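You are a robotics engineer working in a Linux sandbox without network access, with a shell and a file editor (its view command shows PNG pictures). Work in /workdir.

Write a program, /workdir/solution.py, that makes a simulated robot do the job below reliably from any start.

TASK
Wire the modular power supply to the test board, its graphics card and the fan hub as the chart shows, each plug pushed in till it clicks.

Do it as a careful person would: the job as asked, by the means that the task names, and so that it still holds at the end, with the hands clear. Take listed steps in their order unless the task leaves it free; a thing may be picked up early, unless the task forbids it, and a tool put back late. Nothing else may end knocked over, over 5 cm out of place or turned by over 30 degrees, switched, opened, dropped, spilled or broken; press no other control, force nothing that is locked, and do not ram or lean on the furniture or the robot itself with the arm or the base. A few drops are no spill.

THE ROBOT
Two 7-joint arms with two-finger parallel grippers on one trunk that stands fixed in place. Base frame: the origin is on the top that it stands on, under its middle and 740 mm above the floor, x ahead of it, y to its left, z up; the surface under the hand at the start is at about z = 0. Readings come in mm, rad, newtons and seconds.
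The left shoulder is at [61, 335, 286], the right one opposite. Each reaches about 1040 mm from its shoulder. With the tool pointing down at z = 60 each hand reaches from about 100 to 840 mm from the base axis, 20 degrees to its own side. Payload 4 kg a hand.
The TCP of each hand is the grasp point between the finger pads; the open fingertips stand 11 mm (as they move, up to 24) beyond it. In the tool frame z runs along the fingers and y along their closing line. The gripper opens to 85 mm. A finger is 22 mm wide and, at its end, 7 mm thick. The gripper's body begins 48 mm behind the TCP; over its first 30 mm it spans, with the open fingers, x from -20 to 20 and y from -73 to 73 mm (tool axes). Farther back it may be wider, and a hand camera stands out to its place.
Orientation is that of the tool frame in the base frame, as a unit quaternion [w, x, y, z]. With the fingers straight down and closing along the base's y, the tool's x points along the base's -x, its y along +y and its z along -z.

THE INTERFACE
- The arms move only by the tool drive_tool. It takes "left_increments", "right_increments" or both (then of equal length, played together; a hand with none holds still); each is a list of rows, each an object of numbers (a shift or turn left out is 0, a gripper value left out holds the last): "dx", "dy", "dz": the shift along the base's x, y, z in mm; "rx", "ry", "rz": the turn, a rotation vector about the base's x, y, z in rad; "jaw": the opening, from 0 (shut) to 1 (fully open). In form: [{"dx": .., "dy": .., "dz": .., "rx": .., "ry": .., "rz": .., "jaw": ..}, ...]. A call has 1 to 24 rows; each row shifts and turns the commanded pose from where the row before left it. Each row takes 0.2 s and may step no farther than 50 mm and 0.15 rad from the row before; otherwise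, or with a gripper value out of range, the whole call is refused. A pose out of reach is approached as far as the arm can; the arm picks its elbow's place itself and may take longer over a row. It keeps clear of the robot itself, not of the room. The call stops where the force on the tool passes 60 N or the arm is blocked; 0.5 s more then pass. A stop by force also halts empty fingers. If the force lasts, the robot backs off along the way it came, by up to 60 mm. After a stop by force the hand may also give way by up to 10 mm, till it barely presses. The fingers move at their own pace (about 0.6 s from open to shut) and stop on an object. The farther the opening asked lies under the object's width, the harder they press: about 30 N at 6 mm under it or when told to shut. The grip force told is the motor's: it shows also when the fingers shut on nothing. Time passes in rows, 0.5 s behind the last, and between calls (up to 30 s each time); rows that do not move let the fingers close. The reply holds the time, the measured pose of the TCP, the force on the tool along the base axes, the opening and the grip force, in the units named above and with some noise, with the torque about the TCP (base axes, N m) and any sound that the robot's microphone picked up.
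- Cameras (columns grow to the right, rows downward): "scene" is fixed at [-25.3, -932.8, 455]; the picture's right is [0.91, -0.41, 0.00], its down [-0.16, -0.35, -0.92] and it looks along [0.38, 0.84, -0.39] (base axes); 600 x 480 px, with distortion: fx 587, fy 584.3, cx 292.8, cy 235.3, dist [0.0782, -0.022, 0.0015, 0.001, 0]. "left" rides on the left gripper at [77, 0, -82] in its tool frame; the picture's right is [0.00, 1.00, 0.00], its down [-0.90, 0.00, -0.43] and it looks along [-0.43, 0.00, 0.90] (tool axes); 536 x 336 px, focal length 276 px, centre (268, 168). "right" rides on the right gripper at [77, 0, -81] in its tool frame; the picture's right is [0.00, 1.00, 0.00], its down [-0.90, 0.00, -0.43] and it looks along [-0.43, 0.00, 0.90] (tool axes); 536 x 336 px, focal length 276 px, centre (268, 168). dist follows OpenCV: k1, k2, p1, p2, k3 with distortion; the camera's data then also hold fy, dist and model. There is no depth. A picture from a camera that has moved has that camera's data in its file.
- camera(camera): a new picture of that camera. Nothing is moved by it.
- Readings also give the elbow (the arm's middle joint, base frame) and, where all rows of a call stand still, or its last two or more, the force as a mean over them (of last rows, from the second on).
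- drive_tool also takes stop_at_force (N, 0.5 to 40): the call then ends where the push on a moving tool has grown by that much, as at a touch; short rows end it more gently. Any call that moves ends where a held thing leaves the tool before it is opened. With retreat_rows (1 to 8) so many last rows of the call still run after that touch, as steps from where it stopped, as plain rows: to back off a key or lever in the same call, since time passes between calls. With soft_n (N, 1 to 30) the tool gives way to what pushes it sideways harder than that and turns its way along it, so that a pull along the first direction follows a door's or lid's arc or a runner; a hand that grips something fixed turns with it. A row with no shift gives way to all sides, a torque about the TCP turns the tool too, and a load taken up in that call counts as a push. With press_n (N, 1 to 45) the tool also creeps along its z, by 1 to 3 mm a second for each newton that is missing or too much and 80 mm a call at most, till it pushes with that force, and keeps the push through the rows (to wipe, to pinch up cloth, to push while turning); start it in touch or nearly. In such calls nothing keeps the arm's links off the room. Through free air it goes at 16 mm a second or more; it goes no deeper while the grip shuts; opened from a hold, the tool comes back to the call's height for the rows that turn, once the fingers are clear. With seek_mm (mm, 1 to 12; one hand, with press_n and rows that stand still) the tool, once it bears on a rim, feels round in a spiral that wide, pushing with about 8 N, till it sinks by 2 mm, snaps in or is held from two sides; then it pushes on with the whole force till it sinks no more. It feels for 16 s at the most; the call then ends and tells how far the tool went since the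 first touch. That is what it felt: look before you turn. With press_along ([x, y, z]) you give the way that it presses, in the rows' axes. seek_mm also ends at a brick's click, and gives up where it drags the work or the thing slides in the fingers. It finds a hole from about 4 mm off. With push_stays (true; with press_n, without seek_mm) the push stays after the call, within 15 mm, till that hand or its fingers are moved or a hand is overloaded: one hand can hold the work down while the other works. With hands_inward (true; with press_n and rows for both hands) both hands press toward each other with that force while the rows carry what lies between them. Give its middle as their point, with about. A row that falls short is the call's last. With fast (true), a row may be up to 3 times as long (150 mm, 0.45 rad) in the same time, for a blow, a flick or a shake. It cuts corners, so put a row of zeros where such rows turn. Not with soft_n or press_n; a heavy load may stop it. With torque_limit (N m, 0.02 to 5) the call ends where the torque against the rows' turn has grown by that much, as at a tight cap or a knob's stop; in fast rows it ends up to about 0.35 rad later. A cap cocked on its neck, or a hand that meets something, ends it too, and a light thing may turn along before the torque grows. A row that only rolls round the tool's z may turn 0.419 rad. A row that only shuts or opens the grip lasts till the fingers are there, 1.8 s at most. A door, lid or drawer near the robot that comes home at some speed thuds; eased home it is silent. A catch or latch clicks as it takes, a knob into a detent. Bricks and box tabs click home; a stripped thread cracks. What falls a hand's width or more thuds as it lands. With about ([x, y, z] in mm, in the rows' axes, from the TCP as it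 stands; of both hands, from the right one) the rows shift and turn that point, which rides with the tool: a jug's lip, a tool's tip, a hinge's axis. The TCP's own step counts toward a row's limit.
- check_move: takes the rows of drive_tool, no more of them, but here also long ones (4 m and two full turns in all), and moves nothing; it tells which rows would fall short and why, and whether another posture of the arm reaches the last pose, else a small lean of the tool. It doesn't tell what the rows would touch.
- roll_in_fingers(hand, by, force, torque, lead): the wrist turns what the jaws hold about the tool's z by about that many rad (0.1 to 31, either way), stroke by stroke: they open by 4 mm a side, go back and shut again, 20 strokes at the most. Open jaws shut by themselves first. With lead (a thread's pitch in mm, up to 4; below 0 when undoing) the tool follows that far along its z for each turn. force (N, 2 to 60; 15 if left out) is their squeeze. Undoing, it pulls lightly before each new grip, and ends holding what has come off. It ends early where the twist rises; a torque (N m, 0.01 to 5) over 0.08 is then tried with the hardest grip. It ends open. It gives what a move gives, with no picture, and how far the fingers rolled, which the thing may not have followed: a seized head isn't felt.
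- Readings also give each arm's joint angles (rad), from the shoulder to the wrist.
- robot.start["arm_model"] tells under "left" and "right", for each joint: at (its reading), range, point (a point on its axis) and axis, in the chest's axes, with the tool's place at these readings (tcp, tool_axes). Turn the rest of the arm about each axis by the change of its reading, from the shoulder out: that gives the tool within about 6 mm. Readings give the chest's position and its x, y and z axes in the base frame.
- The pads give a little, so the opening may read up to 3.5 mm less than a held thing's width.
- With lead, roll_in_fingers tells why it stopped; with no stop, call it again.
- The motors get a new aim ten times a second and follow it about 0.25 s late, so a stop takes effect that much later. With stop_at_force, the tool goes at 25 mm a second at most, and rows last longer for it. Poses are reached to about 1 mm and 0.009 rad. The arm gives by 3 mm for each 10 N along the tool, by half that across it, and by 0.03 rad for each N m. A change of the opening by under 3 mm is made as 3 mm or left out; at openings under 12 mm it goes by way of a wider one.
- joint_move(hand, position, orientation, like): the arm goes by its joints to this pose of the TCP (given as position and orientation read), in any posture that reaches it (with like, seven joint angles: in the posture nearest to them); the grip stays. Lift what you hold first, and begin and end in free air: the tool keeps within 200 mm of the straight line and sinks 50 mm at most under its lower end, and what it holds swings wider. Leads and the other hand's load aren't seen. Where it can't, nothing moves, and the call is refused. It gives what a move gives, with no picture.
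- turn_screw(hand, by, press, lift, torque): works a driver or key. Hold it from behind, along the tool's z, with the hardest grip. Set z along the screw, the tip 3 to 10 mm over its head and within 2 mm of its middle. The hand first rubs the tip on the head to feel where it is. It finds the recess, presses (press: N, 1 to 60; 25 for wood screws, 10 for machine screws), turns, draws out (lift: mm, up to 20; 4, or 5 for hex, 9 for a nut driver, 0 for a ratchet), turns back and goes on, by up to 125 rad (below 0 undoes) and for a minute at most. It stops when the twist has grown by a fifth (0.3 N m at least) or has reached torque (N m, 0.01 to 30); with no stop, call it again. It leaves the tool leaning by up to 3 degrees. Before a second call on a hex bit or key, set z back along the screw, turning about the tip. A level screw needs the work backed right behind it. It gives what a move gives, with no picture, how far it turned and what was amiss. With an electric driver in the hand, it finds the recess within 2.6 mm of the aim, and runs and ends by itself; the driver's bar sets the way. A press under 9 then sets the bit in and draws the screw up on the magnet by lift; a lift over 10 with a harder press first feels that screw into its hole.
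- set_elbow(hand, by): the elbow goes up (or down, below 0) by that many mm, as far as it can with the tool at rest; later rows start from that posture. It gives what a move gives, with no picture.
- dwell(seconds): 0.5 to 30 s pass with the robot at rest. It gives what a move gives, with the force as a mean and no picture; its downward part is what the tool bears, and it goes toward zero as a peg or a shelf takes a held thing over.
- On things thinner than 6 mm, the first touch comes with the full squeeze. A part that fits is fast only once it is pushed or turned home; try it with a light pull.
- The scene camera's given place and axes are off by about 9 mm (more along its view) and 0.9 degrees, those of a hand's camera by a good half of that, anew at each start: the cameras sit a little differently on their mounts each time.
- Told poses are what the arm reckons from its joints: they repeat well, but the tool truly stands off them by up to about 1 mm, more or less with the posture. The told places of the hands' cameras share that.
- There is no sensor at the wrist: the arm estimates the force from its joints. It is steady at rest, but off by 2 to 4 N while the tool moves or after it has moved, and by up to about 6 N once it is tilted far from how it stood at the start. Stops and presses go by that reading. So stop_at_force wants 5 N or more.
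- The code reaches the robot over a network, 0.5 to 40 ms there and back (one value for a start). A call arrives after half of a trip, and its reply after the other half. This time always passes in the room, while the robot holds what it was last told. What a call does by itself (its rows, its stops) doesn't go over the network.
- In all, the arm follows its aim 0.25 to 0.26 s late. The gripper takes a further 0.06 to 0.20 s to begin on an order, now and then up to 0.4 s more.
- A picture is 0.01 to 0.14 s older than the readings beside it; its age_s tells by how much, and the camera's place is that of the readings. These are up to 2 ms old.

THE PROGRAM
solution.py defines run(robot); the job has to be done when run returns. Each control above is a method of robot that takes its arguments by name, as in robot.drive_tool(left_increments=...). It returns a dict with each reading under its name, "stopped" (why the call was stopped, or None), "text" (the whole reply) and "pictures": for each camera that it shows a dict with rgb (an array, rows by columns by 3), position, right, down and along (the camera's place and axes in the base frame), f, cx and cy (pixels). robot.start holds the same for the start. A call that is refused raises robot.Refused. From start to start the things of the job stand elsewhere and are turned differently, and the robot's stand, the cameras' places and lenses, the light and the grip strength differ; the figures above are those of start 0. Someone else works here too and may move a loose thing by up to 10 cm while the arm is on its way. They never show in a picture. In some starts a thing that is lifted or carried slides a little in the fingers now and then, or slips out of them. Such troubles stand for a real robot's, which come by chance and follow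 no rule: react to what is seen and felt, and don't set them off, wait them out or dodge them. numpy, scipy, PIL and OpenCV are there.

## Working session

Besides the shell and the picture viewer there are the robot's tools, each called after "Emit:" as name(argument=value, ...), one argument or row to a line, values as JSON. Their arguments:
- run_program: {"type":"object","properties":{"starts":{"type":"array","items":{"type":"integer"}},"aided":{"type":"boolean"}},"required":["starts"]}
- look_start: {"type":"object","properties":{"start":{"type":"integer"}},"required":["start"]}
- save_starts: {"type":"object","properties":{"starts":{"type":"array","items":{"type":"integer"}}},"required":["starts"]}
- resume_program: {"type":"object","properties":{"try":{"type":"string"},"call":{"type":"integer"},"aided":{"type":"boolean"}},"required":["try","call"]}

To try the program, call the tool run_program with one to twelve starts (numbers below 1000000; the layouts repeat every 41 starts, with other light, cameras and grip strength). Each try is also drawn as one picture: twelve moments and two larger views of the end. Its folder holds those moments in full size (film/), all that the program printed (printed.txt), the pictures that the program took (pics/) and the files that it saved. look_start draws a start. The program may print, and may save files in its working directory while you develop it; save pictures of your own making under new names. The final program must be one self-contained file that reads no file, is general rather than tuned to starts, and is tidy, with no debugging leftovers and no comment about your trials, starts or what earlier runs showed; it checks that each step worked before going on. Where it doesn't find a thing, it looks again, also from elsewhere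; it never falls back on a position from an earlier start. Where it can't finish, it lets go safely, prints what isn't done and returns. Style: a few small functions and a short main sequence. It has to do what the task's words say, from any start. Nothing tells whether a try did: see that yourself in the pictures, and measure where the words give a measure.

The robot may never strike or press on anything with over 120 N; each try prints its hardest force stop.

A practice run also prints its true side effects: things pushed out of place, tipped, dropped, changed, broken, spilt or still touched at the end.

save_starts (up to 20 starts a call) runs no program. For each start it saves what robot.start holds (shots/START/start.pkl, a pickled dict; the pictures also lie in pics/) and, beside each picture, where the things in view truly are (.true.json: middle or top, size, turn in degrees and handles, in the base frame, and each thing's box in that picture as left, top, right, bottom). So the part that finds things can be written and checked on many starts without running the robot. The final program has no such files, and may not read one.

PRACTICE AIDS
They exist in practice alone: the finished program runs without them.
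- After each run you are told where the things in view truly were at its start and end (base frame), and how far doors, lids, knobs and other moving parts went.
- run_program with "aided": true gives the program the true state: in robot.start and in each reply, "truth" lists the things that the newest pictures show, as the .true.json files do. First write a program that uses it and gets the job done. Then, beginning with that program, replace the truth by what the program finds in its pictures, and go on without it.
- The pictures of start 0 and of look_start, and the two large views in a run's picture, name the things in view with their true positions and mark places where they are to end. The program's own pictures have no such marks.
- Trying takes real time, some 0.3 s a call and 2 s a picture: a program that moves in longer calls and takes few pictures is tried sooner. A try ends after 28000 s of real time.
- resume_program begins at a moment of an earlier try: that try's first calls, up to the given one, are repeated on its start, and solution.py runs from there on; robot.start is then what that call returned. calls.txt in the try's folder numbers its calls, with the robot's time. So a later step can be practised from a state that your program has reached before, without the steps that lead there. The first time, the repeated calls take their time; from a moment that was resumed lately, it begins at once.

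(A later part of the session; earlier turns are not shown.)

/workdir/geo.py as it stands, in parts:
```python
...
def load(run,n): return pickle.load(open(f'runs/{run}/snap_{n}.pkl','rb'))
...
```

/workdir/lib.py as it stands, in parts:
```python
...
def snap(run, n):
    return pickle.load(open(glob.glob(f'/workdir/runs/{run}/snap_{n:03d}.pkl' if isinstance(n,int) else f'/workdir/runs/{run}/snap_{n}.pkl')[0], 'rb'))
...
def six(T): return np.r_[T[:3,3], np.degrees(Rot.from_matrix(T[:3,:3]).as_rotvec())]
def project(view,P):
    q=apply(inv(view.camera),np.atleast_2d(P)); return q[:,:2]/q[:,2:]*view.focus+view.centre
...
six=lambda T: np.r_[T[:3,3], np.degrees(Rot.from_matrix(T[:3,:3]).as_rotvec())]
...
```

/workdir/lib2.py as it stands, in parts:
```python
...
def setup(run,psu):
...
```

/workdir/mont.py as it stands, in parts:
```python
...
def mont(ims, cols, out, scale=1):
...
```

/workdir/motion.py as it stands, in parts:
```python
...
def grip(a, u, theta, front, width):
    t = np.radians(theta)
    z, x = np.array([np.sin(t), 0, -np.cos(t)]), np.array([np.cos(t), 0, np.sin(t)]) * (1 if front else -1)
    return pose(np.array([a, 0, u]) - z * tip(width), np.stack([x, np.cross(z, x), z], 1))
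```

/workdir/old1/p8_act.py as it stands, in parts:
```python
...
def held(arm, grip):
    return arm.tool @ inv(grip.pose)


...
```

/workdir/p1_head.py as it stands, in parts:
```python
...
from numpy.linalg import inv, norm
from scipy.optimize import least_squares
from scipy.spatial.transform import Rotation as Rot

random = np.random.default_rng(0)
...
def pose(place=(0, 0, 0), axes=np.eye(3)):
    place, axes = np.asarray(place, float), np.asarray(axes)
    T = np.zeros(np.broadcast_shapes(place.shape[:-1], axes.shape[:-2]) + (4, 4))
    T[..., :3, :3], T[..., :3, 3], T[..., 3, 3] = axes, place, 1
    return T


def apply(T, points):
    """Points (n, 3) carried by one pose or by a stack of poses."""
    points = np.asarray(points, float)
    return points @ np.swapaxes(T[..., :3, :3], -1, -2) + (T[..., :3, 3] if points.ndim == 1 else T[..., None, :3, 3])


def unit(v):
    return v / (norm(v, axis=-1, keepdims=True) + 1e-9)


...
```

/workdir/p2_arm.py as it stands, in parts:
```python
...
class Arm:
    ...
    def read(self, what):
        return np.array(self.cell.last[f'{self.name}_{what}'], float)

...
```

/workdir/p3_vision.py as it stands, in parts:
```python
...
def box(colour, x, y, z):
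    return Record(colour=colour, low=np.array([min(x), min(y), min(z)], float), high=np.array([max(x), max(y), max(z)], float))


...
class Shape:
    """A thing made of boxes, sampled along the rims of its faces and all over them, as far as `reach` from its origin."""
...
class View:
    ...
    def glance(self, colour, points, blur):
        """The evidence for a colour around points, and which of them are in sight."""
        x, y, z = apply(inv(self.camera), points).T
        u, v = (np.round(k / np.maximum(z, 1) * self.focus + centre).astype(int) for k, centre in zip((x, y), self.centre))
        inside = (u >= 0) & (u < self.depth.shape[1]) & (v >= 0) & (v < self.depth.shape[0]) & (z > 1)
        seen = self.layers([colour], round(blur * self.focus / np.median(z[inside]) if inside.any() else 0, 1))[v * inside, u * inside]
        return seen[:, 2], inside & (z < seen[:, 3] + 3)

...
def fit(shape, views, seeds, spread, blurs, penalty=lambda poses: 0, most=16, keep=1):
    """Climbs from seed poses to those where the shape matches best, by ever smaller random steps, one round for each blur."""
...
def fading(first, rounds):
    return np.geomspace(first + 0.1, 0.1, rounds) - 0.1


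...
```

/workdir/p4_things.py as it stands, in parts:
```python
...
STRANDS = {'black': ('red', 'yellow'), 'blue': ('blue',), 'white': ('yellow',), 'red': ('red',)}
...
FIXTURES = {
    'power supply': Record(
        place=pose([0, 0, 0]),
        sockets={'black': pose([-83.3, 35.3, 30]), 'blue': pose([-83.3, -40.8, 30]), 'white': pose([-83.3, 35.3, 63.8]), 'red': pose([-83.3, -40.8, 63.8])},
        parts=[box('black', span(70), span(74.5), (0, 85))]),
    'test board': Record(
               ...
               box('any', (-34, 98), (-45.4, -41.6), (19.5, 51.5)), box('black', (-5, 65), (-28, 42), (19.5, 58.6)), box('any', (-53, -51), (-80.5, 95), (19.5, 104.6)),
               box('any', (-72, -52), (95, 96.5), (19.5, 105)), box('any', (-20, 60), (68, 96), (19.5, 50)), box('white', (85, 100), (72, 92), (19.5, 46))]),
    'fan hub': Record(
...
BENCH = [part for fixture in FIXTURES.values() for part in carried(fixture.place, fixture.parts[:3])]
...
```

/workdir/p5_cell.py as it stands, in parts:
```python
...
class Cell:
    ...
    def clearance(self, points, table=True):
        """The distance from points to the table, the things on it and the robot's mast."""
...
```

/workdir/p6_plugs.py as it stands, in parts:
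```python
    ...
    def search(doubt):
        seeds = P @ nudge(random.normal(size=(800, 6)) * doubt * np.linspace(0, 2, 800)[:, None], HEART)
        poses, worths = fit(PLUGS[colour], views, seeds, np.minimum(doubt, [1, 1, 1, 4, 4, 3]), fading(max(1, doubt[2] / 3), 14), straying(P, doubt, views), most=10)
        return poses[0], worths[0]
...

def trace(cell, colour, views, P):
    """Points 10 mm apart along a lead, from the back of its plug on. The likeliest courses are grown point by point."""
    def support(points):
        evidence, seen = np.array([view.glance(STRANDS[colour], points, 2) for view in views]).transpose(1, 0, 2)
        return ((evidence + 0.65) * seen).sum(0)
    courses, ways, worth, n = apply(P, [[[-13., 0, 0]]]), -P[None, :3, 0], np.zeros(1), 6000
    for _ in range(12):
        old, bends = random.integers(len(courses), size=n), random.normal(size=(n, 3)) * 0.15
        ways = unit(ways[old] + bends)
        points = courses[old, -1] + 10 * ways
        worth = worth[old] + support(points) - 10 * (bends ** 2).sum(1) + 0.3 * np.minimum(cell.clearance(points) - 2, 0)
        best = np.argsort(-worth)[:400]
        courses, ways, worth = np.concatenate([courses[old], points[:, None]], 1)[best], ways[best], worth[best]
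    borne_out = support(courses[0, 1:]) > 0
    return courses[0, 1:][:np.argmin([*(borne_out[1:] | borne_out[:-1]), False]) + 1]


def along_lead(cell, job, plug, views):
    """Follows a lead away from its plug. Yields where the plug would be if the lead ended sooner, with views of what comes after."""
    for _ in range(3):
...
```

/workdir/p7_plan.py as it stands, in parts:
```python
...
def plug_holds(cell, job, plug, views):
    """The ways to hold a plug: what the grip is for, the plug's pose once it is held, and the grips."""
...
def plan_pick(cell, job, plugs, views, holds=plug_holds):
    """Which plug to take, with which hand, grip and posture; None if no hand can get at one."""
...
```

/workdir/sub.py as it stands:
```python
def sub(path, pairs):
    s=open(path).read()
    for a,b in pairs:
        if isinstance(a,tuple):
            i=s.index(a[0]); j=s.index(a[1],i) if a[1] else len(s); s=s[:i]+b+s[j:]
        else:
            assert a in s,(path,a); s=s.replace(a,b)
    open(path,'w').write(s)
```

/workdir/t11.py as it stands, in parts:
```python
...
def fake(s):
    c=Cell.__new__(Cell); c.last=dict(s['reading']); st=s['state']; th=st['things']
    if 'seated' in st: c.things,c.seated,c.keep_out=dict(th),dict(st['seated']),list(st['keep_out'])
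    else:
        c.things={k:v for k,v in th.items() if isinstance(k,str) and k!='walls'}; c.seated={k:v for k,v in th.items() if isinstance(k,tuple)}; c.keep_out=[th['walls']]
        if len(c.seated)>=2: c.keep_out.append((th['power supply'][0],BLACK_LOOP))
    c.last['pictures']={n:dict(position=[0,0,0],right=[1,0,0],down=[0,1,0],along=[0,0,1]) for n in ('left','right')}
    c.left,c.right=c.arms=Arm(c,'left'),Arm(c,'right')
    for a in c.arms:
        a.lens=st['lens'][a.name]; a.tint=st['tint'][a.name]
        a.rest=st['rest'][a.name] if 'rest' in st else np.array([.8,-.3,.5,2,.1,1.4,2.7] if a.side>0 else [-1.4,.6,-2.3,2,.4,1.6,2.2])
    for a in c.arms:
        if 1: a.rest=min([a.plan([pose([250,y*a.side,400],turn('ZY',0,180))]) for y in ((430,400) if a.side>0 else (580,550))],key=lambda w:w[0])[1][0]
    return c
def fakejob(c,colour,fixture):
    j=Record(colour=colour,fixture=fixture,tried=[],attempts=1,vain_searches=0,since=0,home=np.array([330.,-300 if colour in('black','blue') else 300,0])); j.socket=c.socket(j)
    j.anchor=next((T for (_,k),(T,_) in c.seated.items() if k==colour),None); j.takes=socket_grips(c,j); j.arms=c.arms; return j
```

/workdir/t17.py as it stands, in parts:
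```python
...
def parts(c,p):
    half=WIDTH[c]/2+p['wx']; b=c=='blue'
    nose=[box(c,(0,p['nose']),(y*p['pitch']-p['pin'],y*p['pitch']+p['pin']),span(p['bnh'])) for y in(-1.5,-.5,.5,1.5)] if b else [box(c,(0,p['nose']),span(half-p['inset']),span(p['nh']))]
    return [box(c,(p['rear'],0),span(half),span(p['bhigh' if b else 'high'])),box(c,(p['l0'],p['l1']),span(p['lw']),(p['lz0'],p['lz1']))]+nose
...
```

View /workdir/v/a.png

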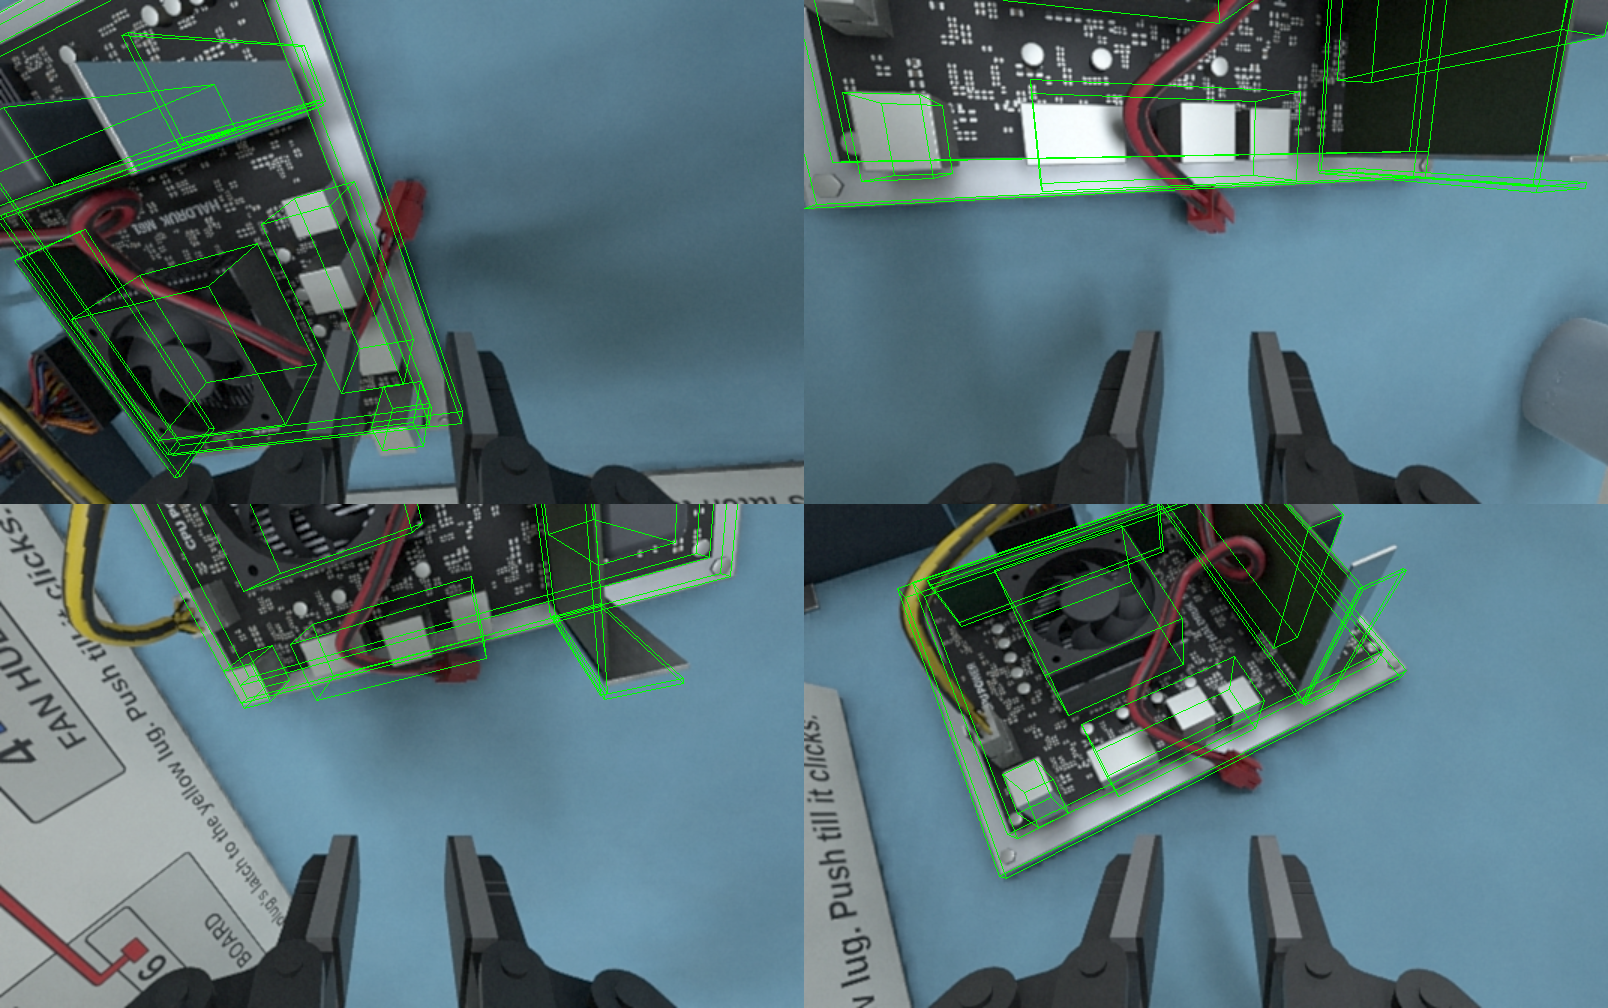

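```bash
cd /workdir && ls runs/055_start414/ && cat > t115.py <<'E'
exec(open('/workdir/lib2.py').read())
ims=[]
for run in ('055_start414','055_start416','055_start418','055_start420','055_start423','055_start40'):
    cell,view=setup(run,(512,-142.5))
    ns=sorted({int(re.search(r'pics/(\d+)_',f).group(1)) for f in glob.glob(f'runs/{run}/pics/*.png')})[1:7]
    cell.things={}
    V=[view(n,85) for n in ns]
    shape, grid = Shape(BENCH, 20), np.mgrid[280:700:25, -400:150:25, 0:1].reshape(3, -1).T
    bench = fit(shape, V, pose(grid), [1, 1, 0, 0, 0, 0.3], fading(12, 12), most=4)[0][0]
    print(run,six(bench))
    T=bench@FIXTURES['test board'].place
    c0=apply(T,[20,80,30]); v=min(V,key=lambda v:norm(project(v,c0[None])[0]-[268,140]))
    im=(255*(v.picture['rgb']/255.)**0.75).astype(np.uint8).copy(); im=cv2.resize(im,None,fx=4,fy=4,interpolation=cv2.INTER_CUBIC)
    for part in [box('a',(-24,-9),(71,90),(35,36)),box('a',(1,19),(71,90),(43,44)),box('a',(30,64),(71,90),(35,36)),box('a',(83,99),(71,90),(46,47))]:
        c=np.array(list(itertools.product(*zip(part.low,part.high)))); p=project(v,apply(T,c))*4
        for i,j in itertools.combinations(range(8),2):
            if (c[i]!=c[j]).sum()==1: cv2.line(im,tuple(int(k) for k in p[i]),tuple(int(k) for k in p[j]),(0,255,0),1)
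    u,w=(project(v,c0[None])[0]*4).astype(int); im=np.pad(im,((300,300),(300,300),(0,0)))
    ims.append(im[w+300-250:w+300+250,u+300-260:u+300+260])
mont(ims,3,'v/a.png')
E
python3 t115.py
```

```text
calls.txt
film
film.png
pics
printed.txt
solution.py
055_start414 [ 514.84 -141.6     0.      0.      0.      0.36]
055_start416 [516.21 -92.15   0.     0.     0.     0.37]
055_start418 [ 514.81 -142.15    0.      0.      0.      0.23]
055_start420 [ 509.33 -142.5    -0.      0.      0.      0.5 ]
055_start423 [ 514.74 -141.88    0.      0.      0.      0.31]
055_start40 [ 465.5  -142.8     0.      0.      0.      0.94]
```

View /workdir/v/a.png

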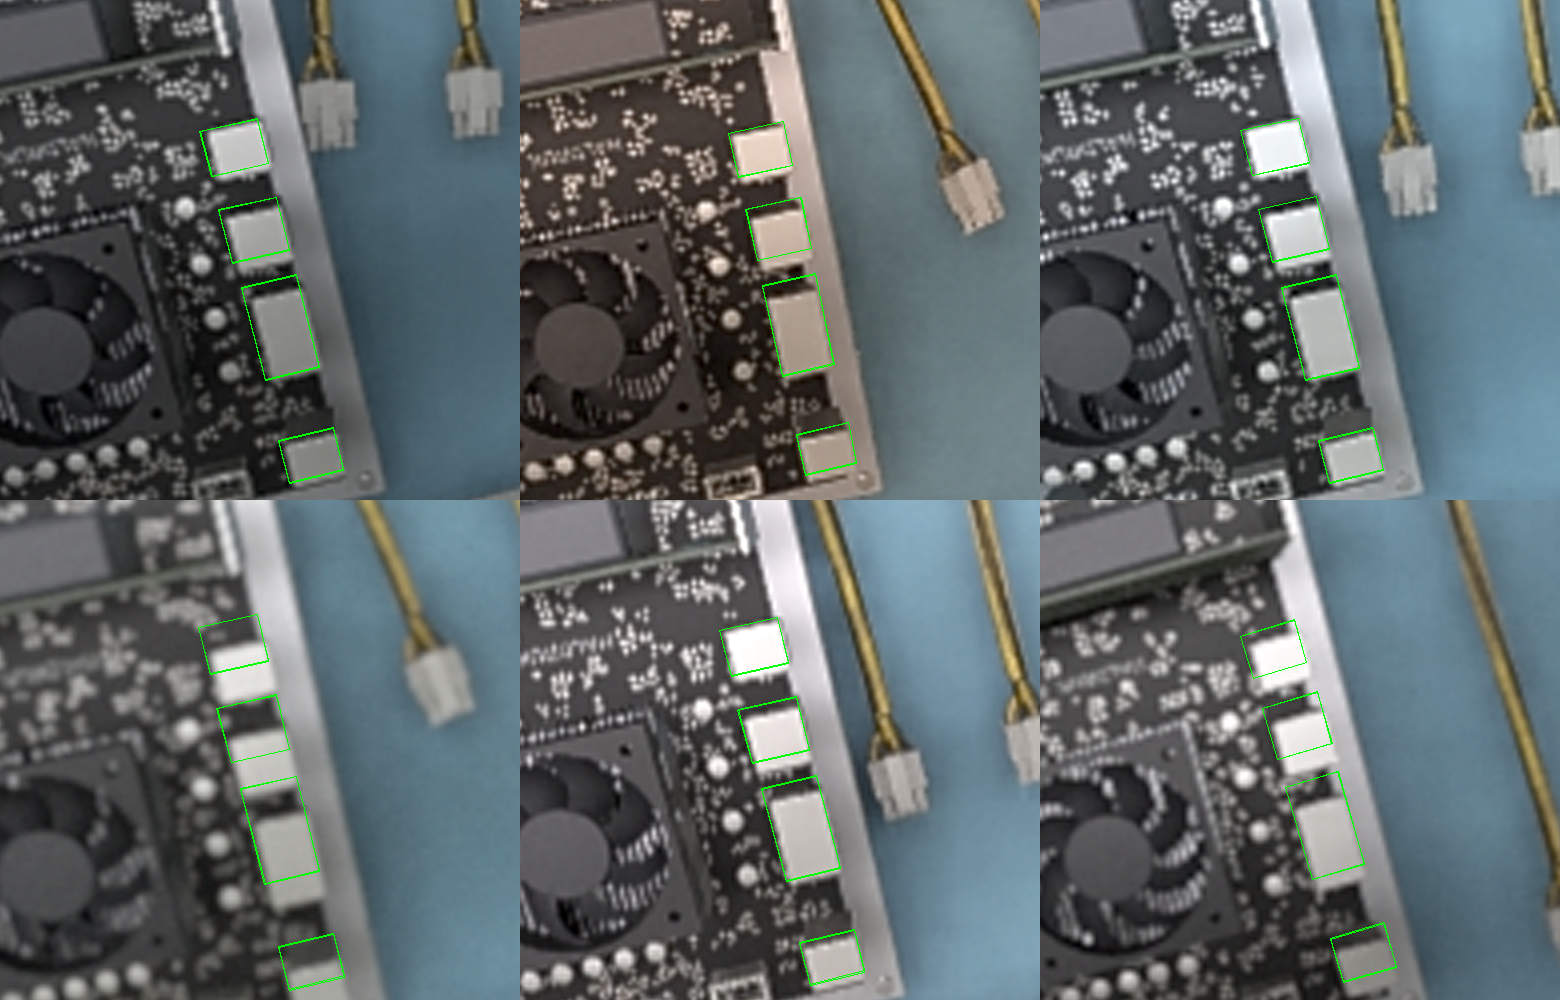

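```bash
cd /workdir && cat lib.py | head -40; cat t110.py; cat t111.py; cat t107.py
```

```text
import pickle, glob, time, sys
for _p in ('p1_head.py','p2_arm.py','p3_vision.py','p4_things.py','p5_cell.py','p6_plugs.py','p7_plan.py','p8_act.py'):
    try: exec(open('/workdir/'+_p).read())
    except FileNotFoundError: pass
from mont import mont
np.set_printoptions(suppress=True, precision=2, linewidth=200)
def snap(run, n):
    return pickle.load(open(glob.glob(f'/workdir/runs/{run}/snap_{n:03d}.pkl' if isinstance(n,int) else f'/workdir/runs/{run}/snap_{n}.pkl')[0], 'rb'))
def tool_of(s, cam=None):
    cam=cam or s['cam']; r=s['reading']
    return pose(r[cam+'_position'], Rot.from_quat(np.roll(r[cam+'_orientation'],-1)).as_matrix())
def six(T): return np.r_[T[:3,3], np.degrees(Rot.from_matrix(T[:3,:3]).as_rotvec())]
def project(view,P):
    q=apply(inv(view.camera),np.atleast_2d(P)); return q[:,:2]/q[:,2:]*view.focus+view.centre
def draw(view, items, centre=None, half=60, s=4, gamma=0.7, hw=None):
    """items: (shape, T[, colour])"""
    c=project(view, centre)[0] if centre is not None else np.array(view.centre)
    hw=hw or half
    M=np.array([[s,0,(hw-c[0])*s],[0,s,(half-c[1])*s]],float)
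    im=cv2.warpAffine(view.picture['rgb'],M,(int(2*hw*s),int(2*half*s)),flags=cv2.INTER_CUBIC)
    im=(255*(im/255.)**gamma).astype(np.uint8)
    for it in items:
        sh,T=it[:2]; col=it[2] if len(it)>2 else (0,255,0)
        f=sh.facing(apply(inv(T),view.camera[:3,3])[None])[0]
        m=(f>0.02)&(sh.areas==0)
        for p in project(view,apply(T,sh.points[m])):
            q=(M@np.r_[p,1]).round().astype(int)
            if abs(q).max()<1e4: cv2.circle(im,tuple(int(k) for k in q),1,col,-1)
    return im
ST=[0,3,5,9,12,14,17,20,21,25,26,38]
def calib(snaps):
    views=[View(s['pic'],inv(tool_of(s))@told(s['pic']),(0,0)) for s in snaps]
    w=snaps[0]['reading'][snaps[0]['cam']+'_width']
    seeds=nudge(random.normal(size=(400,6))*[4,4,6,0,0,0],np.zeros(3))
    P,W=fit(Shape(pads(w),2.),views,seeds,[1,1,1,.2,.2,.2],fading(1.5,24),straying(np.eye(4),[6,6,6,.4,.4,.4]))
    return inv(views[0].camera)@inv(P[0])@views[0].camera
def truth_pose(t):
    R=turn('z',t['yaw']+90); return pose(np.array(t['centre'])+R@[9,0,-2],R)
def mkview(s,M,tint,known=()):
    return View(s['pic'],told(s['pic'])@M,tint,[(tool_of(s,c),hand_parts(s['reading'][c+'_width'])) for c in ('left','right')]+list(known))
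exec(open('/workdir/lib.py').read())
import re,os
exec(open("t109.py").read())
for run in sorted(glob.glob('runs/04[234]_*')+glob.glob('runs/053_*')):
    if not os.path.exists(run+'/log.txt'): continue
    R=run[5:]; L=open(run+'/log.txt').read(); notes=pickle.load(open(run+'/notes.pkl','rb')); C=None
    for blk in L.split('\n JOB ')[1:]:
        m=re.search(r'\n pick table (\w+) lead (-?\d+) (-?\d+) \[ *(\S+) +(\S+) +(\S+)',blk)
        if not m: continue
        colour=blk.split()[0]; pre=blk[:m.start()]; xyz=np.array(m.groups()[3:],float)
        ev=re.findall(r'snap (\d+)|\n  (spot)',pre); near=[];far=[];mode='far'
        ns=[int(a) if a else 's' for a,b in ev]; ls=len(ns)-1-ns[::-1].index('s')
        near=[n for n in ns[ls+1:]]; 
        k=ls
        fars=[n for n in ns[2:ls] if n!='s' and snap(R,n)['pic']['position'][2]>300][-6:]
        cand=[n[3] for n in notes if n[1]=='plug' and norm(n[3][:3,3]-xyz)<0.3]
        if not cand: continue
        P=cand[-1]; st=snap(R,near[-1])['state']
        cell=Cell.__new__(Cell); cell.things,cell.seated,cell.keep_out=st['things'],st['seated'],st['keep_out']
        j=re.search(r'#\d+ dr \w \S+ \[([^\]]*)\] [^\n]* w (\S+) (2\d|3\d|4\d)\.\d',blk[m.end():])
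        if not j: continue
        at=np.array(eval(j.group(1))); res=re.search(r'\n\w+ plug, [^:]*: (?:the )?(.*)',blk).group(1)[:12]
        kk=int(re.match(r'#(\d+)',j.group(0)).group(1)); r=[c for c in calls(R) if c[0]==kk][0][4]; h=m.group(1)
        T=pose(r[h+'_position'], Rot.from_quat(np.roll(r[h+'_orientation'],-1)).as_matrix())
        out=[]
        cf=[int(x) for x in re.findall(r"snap (\d+)",blk[m.end():])[:1]]
        if int(m.group(3))>-55: continue
        for vs in (near,near+fars[-2:],near+fars[-2:]+cf):
            l=trace2(cell,colour,[rview(snap(R,n)) for n in vs],P)
            if len(l)<2: out.append(None); continue
            l=np.concatenate([np.linspace(a,b,6) for a,b in zip(l,l[1:])]); q=apply(inv(T),l); q=q[np.argmin(abs(q[:,0])+0.3*abs(q[:,2]-20)+0.3*abs(q[:,1]))]
            out.append((q-[0,0,tip(7)]).round().astype(int).tolist())
        print(R,colour,m.group(3),'w',j.group(2),res,len(near),len(fars),out,flush=True)
exec(open('/workdir/lib.py').read())
new=trace
src=open('bak/c14/p6_plugs.py').read(); exec(src[src.index('def trace('):src.index('def along_lead')]); old=trace
for run,colour,near in (('054_start330','red',[24,25,26,27]),('053_start300','red',[480,481]),('053_start300','white',[286,287])):
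    st=snap(run,near[-1])['state']
    cell=Cell.__new__(Cell); cell.things,cell.seated,cell.keep_out=st['things'],st['seated'],st['keep_out']
    notes=pickle.load(open(f'runs/{run}/notes.pkl','rb')); P=[n[3] for n in notes if n[0]==near[-1] and n[1]=='plug'][0]
    V=[rview(snap(run,n)) for n in near]
    for f in (old,new):
        t=time.time(); l=f(cell,colour,V,P); print(run,f is new,len(l),l[::2].round().astype(int).tolist(),round(time.time()-t,1))
exec(open('/workdir/lib.py').read())
import re,os
for run in sorted(glob.glob('runs/04[234]_*')+glob.glob('runs/053_*')):
    if not os.path.exists(run+'/log.txt'): continue
    R=run[5:]; L=open(run+'/log.txt').read(); notes=pickle.load(open(run+'/notes.pkl','rb')); C=None
    for blk in L.split('\n JOB ')[1:]:
        m=re.search(r'\n pick table (\w+) lead (-?\d+) (-?\d+) \[ *(\S+) +(\S+) +(\S+)',blk)
        if not m: continue
        colour=blk.split()[0]; pre=blk[:m.start()]; xyz=np.array(m.groups()[3:],float)
        ev=re.findall(r'snap (\d+)|\n  (spot)',pre); near=[];far=[];mode='far'
        ns=[int(a) if a else 's' for a,b in ev]; ls=len(ns)-1-ns[::-1].index('s')
        near=[n for n in ns[ls+1:]]; 
        k=ls
        fars=[n for n in ns[2:ls] if n!='s' and snap(R,n)['pic']['position'][2]>300][-6:]
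        cand=[n[3] for n in notes if n[1]=='plug' and norm(n[3][:3,3]-xyz)<0.3]
        if not cand: continue
        P=cand[-1]; st=snap(R,near[-1])['state']
        cell=Cell.__new__(Cell); cell.things,cell.seated,cell.keep_out=st['things'],st['seated'],st['keep_out']
        j=re.search(r'#\d+ dr \w \S+ \[([^\]]*)\] [^\n]* w (\S+) (2\d|3\d|4\d)\.\d',blk[m.end():])
        if not j: continue
        at=np.array(eval(j.group(1))); res=re.search(r'\n\w+ plug, [^:]*: (?:the )?(.*)',blk).group(1)[:12]
        kk=int(re.match(r'#(\d+)',j.group(0)).group(1)); r=[c for c in calls(R) if c[0]==kk][0][4]; h=m.group(1)
        T=pose(r[h+'_position'], Rot.from_quat(np.roll(r[h+'_orientation'],-1)).as_matrix())
        out=[]
        for vs in (near,near+fars):
            l=trace(cell,colour,[rview(snap(R,n)) for n in vs],P)
            if len(l)<2: out.append(None); continue
            l=np.concatenate([np.linspace(a,b,6) for a,b in zip(l,l[1:])]); q=apply(inv(T),l); q=q[np.argmin(abs(q[:,0])+0.3*abs(q[:,2]-20)+0.3*abs(q[:,1]))]
            out.append((q-[0,0,tip(7)]).round().astype(int).tolist())
        print(R,colour,m.group(3),'w',j.group(2),res,len(near),len(fars),out,flush=True)
```

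```bash
cd /workdir && tail -n +41 lib.py; cat > t116.py <<'E'
exec(open('/workdir/lib2.py').read())
F=FIXTURES['test board']
F.parts[7:8]=[box('any', (-24, 21), (70, 91), (19.5, 37)), box('any', (2, 21), (70, 91), (37, 45)), box('any', (32, 65), (70, 91), (19.5, 37))]
def trace3(cell, colour, views, P, sig=0.2, stiff=6, off=0.45):
    def support(points):
        evidence, seen = np.array([view.glance(STRANDS[colour], points, 2) for view in views]).transpose(1, 0, 2)
        return (evidence + off) * seen
    courses, ways, worth, n = apply(P, [[[-13., 0, 0]]]), -P[None, :3, 0], np.zeros(1), 8000
    for _ in range(14):
        old, bends = random.integers(len(courses), size=n), random.normal(size=(n, 3)) * sig
        ways = unit(ways[old] + bends)
        points = courses[old, -1] + 10 * ways
        worth = worth[old] + support(points).sum(0) - stiff * (bends ** 2).sum(1) + 0.3 * np.minimum(cell.clearance(points), 0)
        best = np.argsort(-worth)[:400]
        courses, ways, worth = np.concatenate([courses[old], points[:, None]], 1)[best], ways[best], worth[best]
    print(support(courses[0,1:]).round(1))
    return courses[0,1:]
cell,view=setup('055_start421',(513.5,-142.5))
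allV=[];allL=[]
for ns in ([1914,1919,1924,1929],[2077,2082,2087,2092]):
    V=[view(n) for n in ns]
    P=pickle.load(open(f'P{ns[0]}.pkl','rb'))
    Ls=[trace3(cell,'red',V[:2],P),trace3(cell,'red',V,P)]
    for l in Ls: print(l.round().astype(int).tolist())
    for v in V:
        im=(255*(v.picture['rgb']/255.)**0.75).astype(np.uint8).copy()
        for l,c in zip(Ls,((0,255,0),(255,255,0))):
            for p in project(v,l): cv2.circle(im,tuple(int(k) for k in np.clip(p,-1e4,1e4)),2,c,-1)
        allV.append(im)
mont(allV,3,'v/a.png')
E
python3 t116.py
```

```text
def snaps(run):
    return [pickle.load(open(f,'rb')) for f in sorted(glob.glob(f'/workdir/runs/{run}/snap_[0-9]*.pkl'))]
def tags(run):
    d={}
    for l in open(f'/workdir/runs/{run}/log.txt'):
        if l.startswith(' TAG'): d.setdefault(l.split()[1],[]).append(int(l.split()[2]))
    return d
RUNS=["014_start3","015_start9","015_start12","015_start17","015_start25"]
def tune(parts, obs, step=1., rng=2., rounds=2, skip=(), sym=()):
    """obs: list of (view, T). coordinate search on the bounds of each box"""
    def score(ps):
        sh=Shape(ps,step); return sum(v.score(sh,T[None,None],0.15)[0].item() for v,T in obs)
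    for r in range(rounds):
        for i,p in enumerate(parts):
            for side in ('low','high'):
                for k in range(3):
                    if (i,side,k) in skip: continue
                    a=getattr(p,side); x0=a[k]; ds=np.linspace(-rng,rng,9)/(1+r*1.5); sc=[]
                    for d in ds:
                        a[k]=x0+d; sc.append(score(parts) if (p.high>p.low).all() else -1e9)
                    a[k]=x0+ds[np.argmax(np.array(sc)-1e-3*abs(ds)*sc[4])]
    for p in parts: print(p.colour,np.c_[p.low,p.high].round(1).tolist())
class FakeCell(Cell):
    def __init__(self, things): self.things=things
def rview(s, state=None):
    st=state or s['state']; T=tool_of(s)
    return View(s['pic'],T@st['lens'][s['cam']],st['tint'][s['cam']],[t for n,t in st['things'].items() if n not in('unseen','walls')]+list(st.get('seated',{}).values())+[(tool_of(s,c),hand_parts(s['reading'][c+'_width'])) for c in ('left','right')])
def note(*a): pass
six=lambda T: np.r_[T[:3,3], np.degrees(Rot.from_matrix(T[:3,:3]).as_rotvec())]
def calls(run):
    with open(f'/workdir/runs/{run}/calls.pkl','rb') as f:
        while True:
            try: yield pickle.load(f)
            except EOFError: return
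[[ 0.6  0.8  0.9  0.7  0.7  0.7 -0.5 -0.5 -0.5 -0.5 -0.  -0.  -0.  -0. ]
 [ 0.5  0.3  0.3  0.4  0.5  0.6  0.6  0.7  0.8  0.8  0.9  0.8  0.7  0.4]]
[[ 0.7  0.8  0.9  0.7  0.7  0.7  0.7  0.4  0.6  0.8  0.8  0.9 -0.  -0. ]
 [ 0.6  0.4  0.4  0.5  0.6  1.   0.4  0.2  0.7  0.7  0.5 -0.  -0.  -0. ]
 [ 0.5 -0.1 -0.   0.5  0.8  0.9  0.7  0.6  0.9  0.8  0.9  1.   1.1 -0. ]
 [ 0.9  0.8  0.9  1.1  1.1  1.1  0.9  0.8  1.   1.   1.   1.1  1.   1. ]]
[[372, 174, 26], [378, 170, 33], [384, 167, 41], [388, 162, 48], [391, 157, 56], [393, 151, 65], [393, 147, 74], [394, 143, 83], [393, 140, 92], [393, 137, 102], [392, 135, 112], [391, 134, 121], [390, 132, 131], [388, 130, 141]]
[[372, 174, 26], [378, 170, 33], [384, 166, 40], [390, 160, 45], [395, 153, 50], [396, 145, 56], [392, 137, 60], [385, 130, 62], [376, 125, 62], [369, 119, 61], [361, 113, 62], [354, 106, 63], [347, 99, 64], [339, 93, 64]]
[[ 0.9  0.9  0.8  0.7 -0.  -0.  -0.  -0.  -0.  -0.  -0.  -0.  -0.  -0. ]
 [ 0.6  0.4  0.5  0.6  0.7  0.7  0.7  0.8  0.8  0.8  0.7  0.7  0.7  0.7]]
[[ 0.9  0.9  0.8  0.7 -0.  -0.   0.5  0.7  0.6  0.5  0.8  0.8  0.7  1. ]
 [ 0.7  0.6  0.7  0.8  0.9  1.   0.9  0.7  0.6 -0.  -0.  -0.  -0.  -0. ]
 [ 0.4  0.1  0.2  0.6  0.7  0.8  0.9  1.1  0.9  0.7  0.8  1.  -0.  -0. ]
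 [ 0.8  1.   1.   0.9  1.1  1.1  1.   0.8  0.9  1.   1.1  1.1  1.   1. ]]
[[371, 173, 27], [377, 170, 34], [383, 166, 42], [388, 162, 49], [393, 159, 57], [397, 156, 66], [400, 154, 75], [403, 151, 84], [404, 150, 94], [406, 149, 104], [408, 151, 114], [410, 153, 123], [412, 153, 133], [414, 154, 143]]
[[371, 174, 27], [378, 170, 34], [384, 166, 41], [390, 160, 46], [395, 153, 51], [396, 146, 57], [392, 139, 63], [384, 134, 65], [376, 127, 66], [368, 121, 66], [361, 114, 65], [354, 107, 65], [347, 100, 66], [339, 94, 67]]
```

View /workdir/v/a.png

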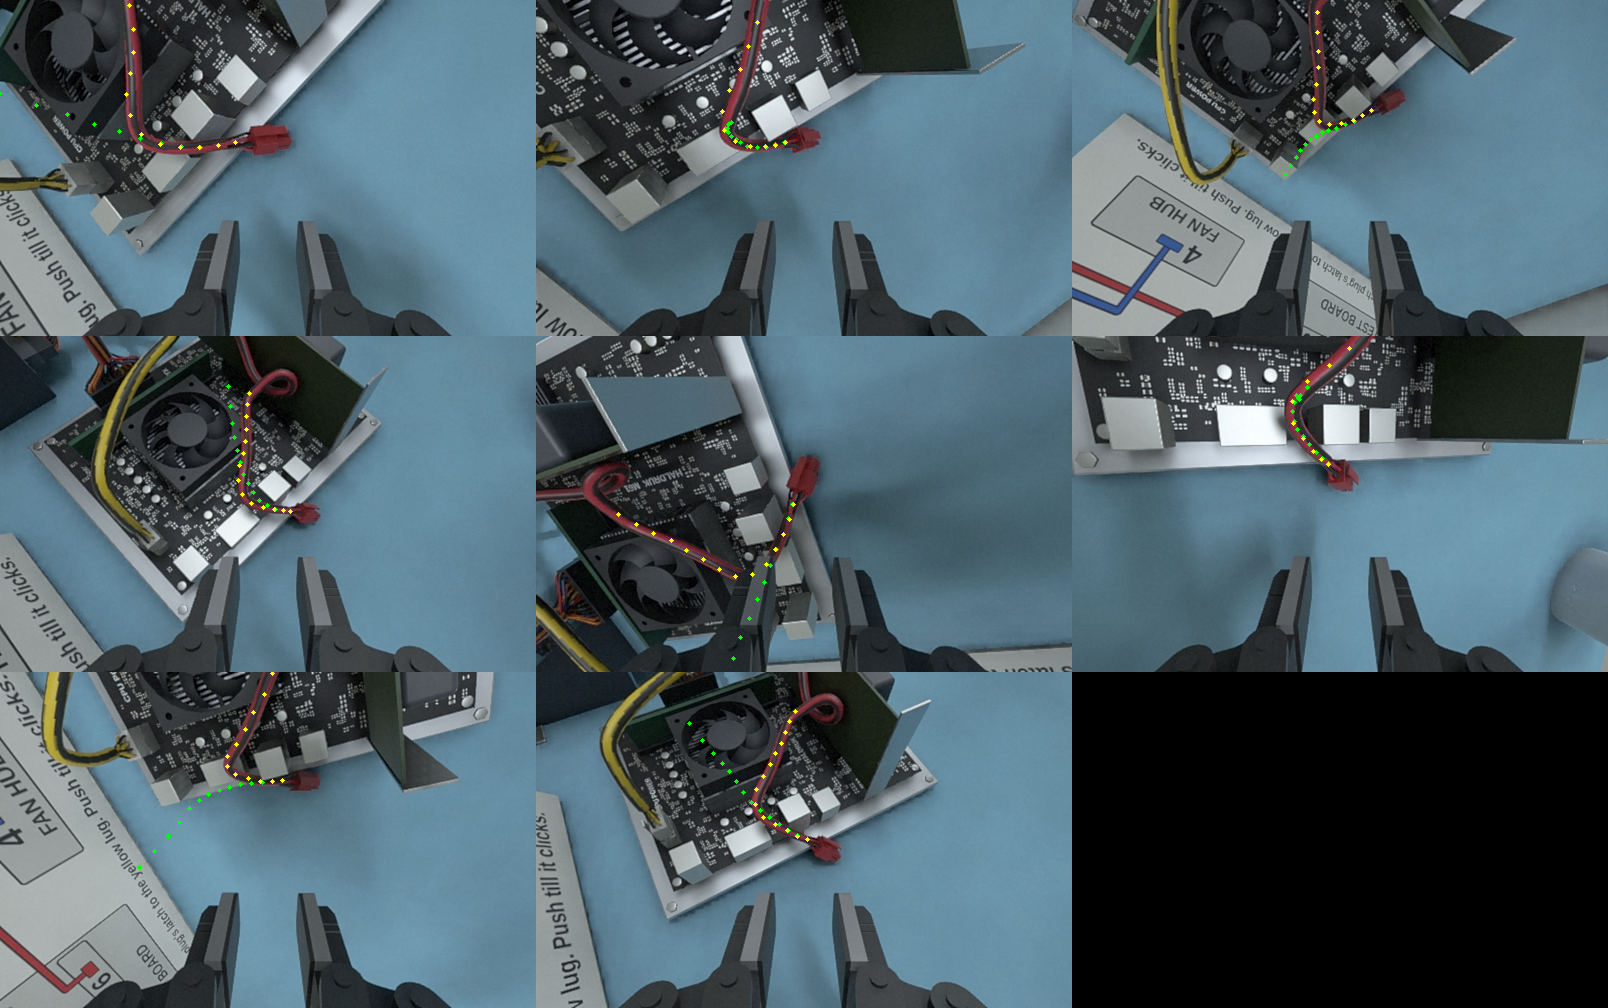

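```bash
cd /workdir && mkdir -p bak/c15 && ls bak/c15 && cat > e.py <<'E'
from sub import sub
sub('p1_head.py',[("from scipy.optimize import least_squares\n","")])
sub('p4_things.py',[("box('any', (-20, 60), (68, 96), (19.5, 50)), box('white', (85, 100), (72, 92), (19.5, 46))]),",
"box('white', (85, 100), (72, 92), (19.5, 46)),\n               box('any', (-24, 21), (70, 91), (19.5, 37)), box('any', (2, 21), (70, 91), (37, 45)), box('any', (32, 65), (70, 91), (19.5, 37))]),")])
sub('p6_plugs.py',[(("def trace(","def along_lead"),'''def trace(cell, colour, views, P):
    """Points 10 mm apart along a lead, from the back of its plug on. The likeliest courses are grown point by point."""
    def support(points):
        evidence, seen = np.array([view.glance(STRANDS[colour], points, 2) for view in views]).transpose(1, 0, 2)
        return (evidence + 0.55) * seen
    courses, ways, worth, n = apply(P, [[[-13., 0, 0]]]), -P[None, :3, 0], np.zeros(1), 8000
    for _ in range(12):
        old, bends = random.integers(len(courses), size=n), random.normal(size=(n, 3)) * 0.2
        ways = unit(ways[old] + bends)
        points = courses[old, -1] + 10 * ways
        worth = worth[old] + support(points).sum(0) - 7 * (bends ** 2).sum(1) + 0.3 * np.minimum(cell.clearance(points) - 2, 0)
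        best = np.argsort(-worth)[:400]
        courses, ways, worth = np.concatenate([courses[old], points[:, None]], 1)[best], ways[best], worth[best]
    votes = support(courses[0, 1:])
    borne_out = (votes.sum(0) > 0) & ((votes > 0).sum(0) > (len(views) > 2))
    return courses[0, 1:][:np.argmin([*(borne_out[1:] | borne_out[:-1]), False]) + 1]


''')])
E
python3 e.py; grep -n "least_squares" p*.py; cat t104.py | head -30; cat t105.py | head -30
```

```text
p1_head.py
p2_arm.py
p3_vision.py
p4_things.py
p5_cell.py
p6_plugs.py
p7_plan.py
p8_act.py
solution.py
from t11 import *
run='051_start282'; ims=[]
for last,what,colour,P in pickle.load(open(f'runs/{run}/notes.pkl','rb')):
    if what=='standin':
        c=fake(snap(run,last)); vs=[rview(snap(run,n)) for n in (last-1,last)]
        lead=trace(c,colour,vs,P); print(last,P[:3,3].round(),len(lead),lead.round().tolist(), c.clearance(lead,table=False).round())
        for v in vs:
            im=v.picture['rgb'].copy()
            for p in project(v,lead): cv2.circle(im,tuple(p.round().astype(int).tolist()),2,(0,255,0),-1)
            cv2.circle(im,tuple(project(v,apply(P,[-13.,0,0]))[0].round().astype(int).tolist()),3,(0,0,255),-1); ims.append(im)
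mont(ims,2,'v/a.png')
from t11 import *
run='052_start270'; ims=[]
for last,what,colour,P in pickle.load(open(f'runs/{run}/notes.pkl','rb')):
    if what=='standin':
        c=fake(snap(run,last)); vs=[rview(snap(run,n)) for n in (last-1,last)]; j=fakejob(c,'red','test board')
        lead=trace(c,colour,vs,P); print(last,P[:3,3].round(),len(lead),lead[:,2].round(1).tolist(), [len(g) for _,_,g in lead_holds(c,j,P,vs)], len(list(pick_options(c,j,P,vs,lead_holds))))
        for v in vs:
            im=v.picture['rgb'].copy()
            for p in project(v,lead): cv2.circle(im,tuple(p.round().astype(int).tolist()),2,(0,255,0),-1)
            cv2.circle(im,tuple(project(v,apply(P,[-13.,0,0]))[0].round().astype(int).tolist()),3,(0,0,255),-1); ims.append(im)
mont(ims[:4],2,'v/a.png')
```

```bash
cd /workdir && cat t11.py; cat > t117.py <<'E'
from t11 import *
import t11
src=open('/workdir/lib2.py').read().replace("exec(open('/workdir/lib.py').read())","")
exec(src,t11.__dict__); from t11 import *
c0,view=setup('055_start421',(513.5,-142.5))
c=fake(snap('053_start300',480)); d=np.array([513.5,-142.5,0])-c.things['power supply'][0][:3,3]; print(d, c.seated.keys())
c.things.update(c0.things)
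c.seated={k:(c.things[k[0]][0]@FIXTURES[k[0]].sockets[k[1]],v[1]) for k,v in c.seated.items()}
j=fakejob(c,'red','power supply')
for ns in ([1914,1919,1924,1929],[2077,2082,2087,2092]):
  P=pickle.load(open(f'P{ns[0]}.pkl','rb'))
  for V in ([view(n) for n in ns[:2]],[view(n) for n in ns]):
    print(six(P),[(u,g[0].kind if g else '',len(g)) for u,_,g in plug_holds(c,j,P,V)])
    ch=plan_pick(c,j,[P],V)
    if ch: print('->',ch.use,ch.arm.name,ch.grip.kind,ch.grip.lean,six(ch.held@ch.grip.pose),round(ch.total))
E
python3 t117.py
```

```text
from lib import *
def fake(s):
    c=Cell.__new__(Cell); c.last=dict(s['reading']); st=s['state']; th=st['things']
    if 'seated' in st: c.things,c.seated,c.keep_out=dict(th),dict(st['seated']),list(st['keep_out'])
    else:
        c.things={k:v for k,v in th.items() if isinstance(k,str) and k!='walls'}; c.seated={k:v for k,v in th.items() if isinstance(k,tuple)}; c.keep_out=[th['walls']]
        if len(c.seated)>=2: c.keep_out.append((th['power supply'][0],BLACK_LOOP))
    c.last['pictures']={n:dict(position=[0,0,0],right=[1,0,0],down=[0,1,0],along=[0,0,1]) for n in ('left','right')}
    c.left,c.right=c.arms=Arm(c,'left'),Arm(c,'right')
    for a in c.arms:
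        a.lens=st['lens'][a.name]; a.tint=st['tint'][a.name]
        a.rest=st['rest'][a.name] if 'rest' in st else np.array([.8,-.3,.5,2,.1,1.4,2.7] if a.side>0 else [-1.4,.6,-2.3,2,.4,1.6,2.2])
    for a in c.arms:
        if 1: a.rest=min([a.plan([pose([250,y*a.side,400],turn('ZY',0,180))]) for y in ((430,400) if a.side>0 else (580,550))],key=lambda w:w[0])[1][0]
    return c
def fakejob(c,colour,fixture):
    j=Record(colour=colour,fixture=fixture,tried=[],attempts=1,vain_searches=0,since=0,home=np.array([330.,-300 if colour in('black','blue') else 300,0])); j.socket=c.socket(j)
    j.anchor=next((T for (_,k),(T,_) in c.seated.items() if k==colour),None); j.takes=socket_grips(c,j); j.arms=c.arms; return j
[ 3.08  0.53 -0.  ] dict_keys([('test board', 'black'), ('power supply', 'black'), ('fan hub', 'blue'), ('power supply', 'blue'), ('power supply', 'white'), ('test board', 'white'), ('test board', 'red')])
[357.7  183.89  11.07 -62.51 -21.42 143.44] [('handover', '', 0), ('handover', '', 0), ('socket', '', 0), ('handover', '', 0), ('table', '', 0), ('socket', '', 0), ('handover', '', 0), ('table', '', 0), ('socket', '', 0), ('handover', '', 0), ('table', '', 0), ('table', '', 0), ('table', '', 0), ('table', 'lead', 4), ('table', 'lead', 8), ('table', 'lead', 8), ('table', 'lead', 8), ('table', 'lead', 8), ('table', 'lead', 8), ('table', 'lead', 8), ('table', 'lead', 8)]
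  option table left lead 45 [-0.7  0.7  0.1] -85 61.8 1.1 147.4
  option table left lead 45 [-0.7  0.7  0.2] -93 62.4 0.9 147.8
  option table left lead 45 [-0.8  0.6 -0. ] -78 62.2 1.5 148.0
  option table right lead 45 [-0.7  0.7  0.1] -85 61.8 4.7 159.2
  option table right lead 45 [-0.7  0.7  0.2] -93 62.4 4.4 159.6
  option table right lead 45 [-0.8  0.6 -0. ] -78 62.2 6.7 160.6
  option table right lead 45 [ 0.7 -0.7 -0.1] -85 61.8 8.1 160.9
-> table left lead 45 [ 392.69  152.     87.35  129.56 -105.89   20.6 ] 147
[357.7  183.89  11.07 -62.51 -21.42 143.44] [('handover', '', 0), ('handover', '', 0), ('socket', '', 0), ('handover', '', 0), ('table', '', 0), ('socket', '', 0), ('handover', '', 0), ('table', '', 0), ('socket', '', 0), ('handover', '', 0), ('table', '', 0), ('table', '', 0), ('table', '', 0), ('table', 'lead', 2), ('table', 'lead', 8), ('table', 'lead', 8), ('table', 'lead', 8), ('table', 'lead', 8), ('table', 'lead', 8), ('table', 'lead', 8), ('table', 'lead', 8)]
  option table left lead 30 [-0.2  0.9  0.3] -87 66.4 1.6 152.3
  option table left lead 30 [ 0.2 -0.9 -0.3] -87 66.4 4.6 153.7
  option table left lead 45 [-0.  -1.  -0.2] -87 66.7 4.8 154.1
  option table right lead 30 [-0.2  0.9  0.3] -87 66.4 1.9 162.4
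  option table right lead 45 [-0.  -1.  -0.2] -87 66.7 5.0 164.2
  option table right lead 30 [ 0.2 -0.9 -0.3] -87 66.4 5.7 164.3
-> table left lead 30 [ 401.65  141.38   73.74  100.24 -136.4   -22.72] 152
[357.9  183.69  11.31 -66.06 -24.15 142.53] [('handover', '', 0), ('handover', '', 0), ('socket', '', 0), ('handover', '', 0), ('table', '', 0), ('socket', '', 0), ('handover', '', 0), ('table', '', 0), ('socket', '', 0), ('handover', '', 0), ('table', '', 0), ('table', '', 0), ('table', '', 0), ('table', 'lead', 2), ('table', 'lead', 8), ('table', 'lead', 8), ('table', 'lead', 8), ('table', 'lead', 6), ('table', 'lead', 6), ('table', 'lead', 6), ('table', 'lead', 6)]
  option table left lead 45 [ 0.9 -0.2  0.3] -77 62.2 6.3 150.4
  option table left lead 45 [-0.9  0.2 -0.3] -77 62.2 7.0 150.7
  option table left lead 45 [-1.   0.2 -0.2] -92 62.5 8.2 151.6
  option table left lead 45 [ 1.  -0.2  0.2] -84 62.0 8.9 151.4
  option table right lead 45 [ 0.9 -0.2  0.3] -77 62.2 9.1 161.8
  option table right lead 45 [ 1.  -0.2  0.2] -84 62.0 9.6 161.8
  option table right lead 45 [ 1.  -0.2  0.2] -92 62.5 9.7 162.4
  option table right lead 45 [ 1.  -0.1  0.2] -101 63.8 9.5 163.6
  option table right lead 45 [-0.9  0.2 -0.3] -77 62.2 11.6 163.0
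-> table left lead 45 [391.33 162.03  83.12  46.1  152.69  -8.62] 150
[357.9  183.69  11.31 -66.06 -24.15 142.53] [('handover', '', 0), ('handover', '', 0), ('socket', '', 0), ('handover', '', 0), ('table', '', 0), ('socket', '', 0), ('handover', '', 0), ('table', '', 0), ('socket', '', 0), ('handover', '', 0), ('table', '', 0), ('table', '', 0), ('table', '', 0), ('table', '', 0), ('table', 'lead', 8), ('table', 'lead', 8), ('table', 'lead', 8), ('table', 'lead', 8), ('table', 'lead', 8), ('table', 'lead', 8), ('table', 'lead', 8)]
  option table left lead 30 [-0.3  0.8  0.6] -87 65.0 1.2 150.6
  option table left lead 45 [-0.2  0.9  0.3] -84 64.9 1.5 150.7
  option table left lead 45 [ 0.2 -0.9 -0.3] -84 64.9 4.0 151.9
  option table right lead 30 [-0.3  0.8  0.6] -87 65.0 2.3 161.2
  option table right lead 45 [-0.2  0.9  0.3] -84 64.9 5.4 162.6
  option table right lead 30 [ 0.3 -0.8 -0.6] -87 65.0 6.8 163.4
  option table right lead 45 [ 0.2 -0.9 -0.3] -84 64.9 8.5 164.2
-> table left lead 30 [ 401.82  147.45   77.56   83.9  -138.16   -9.68] 151
```

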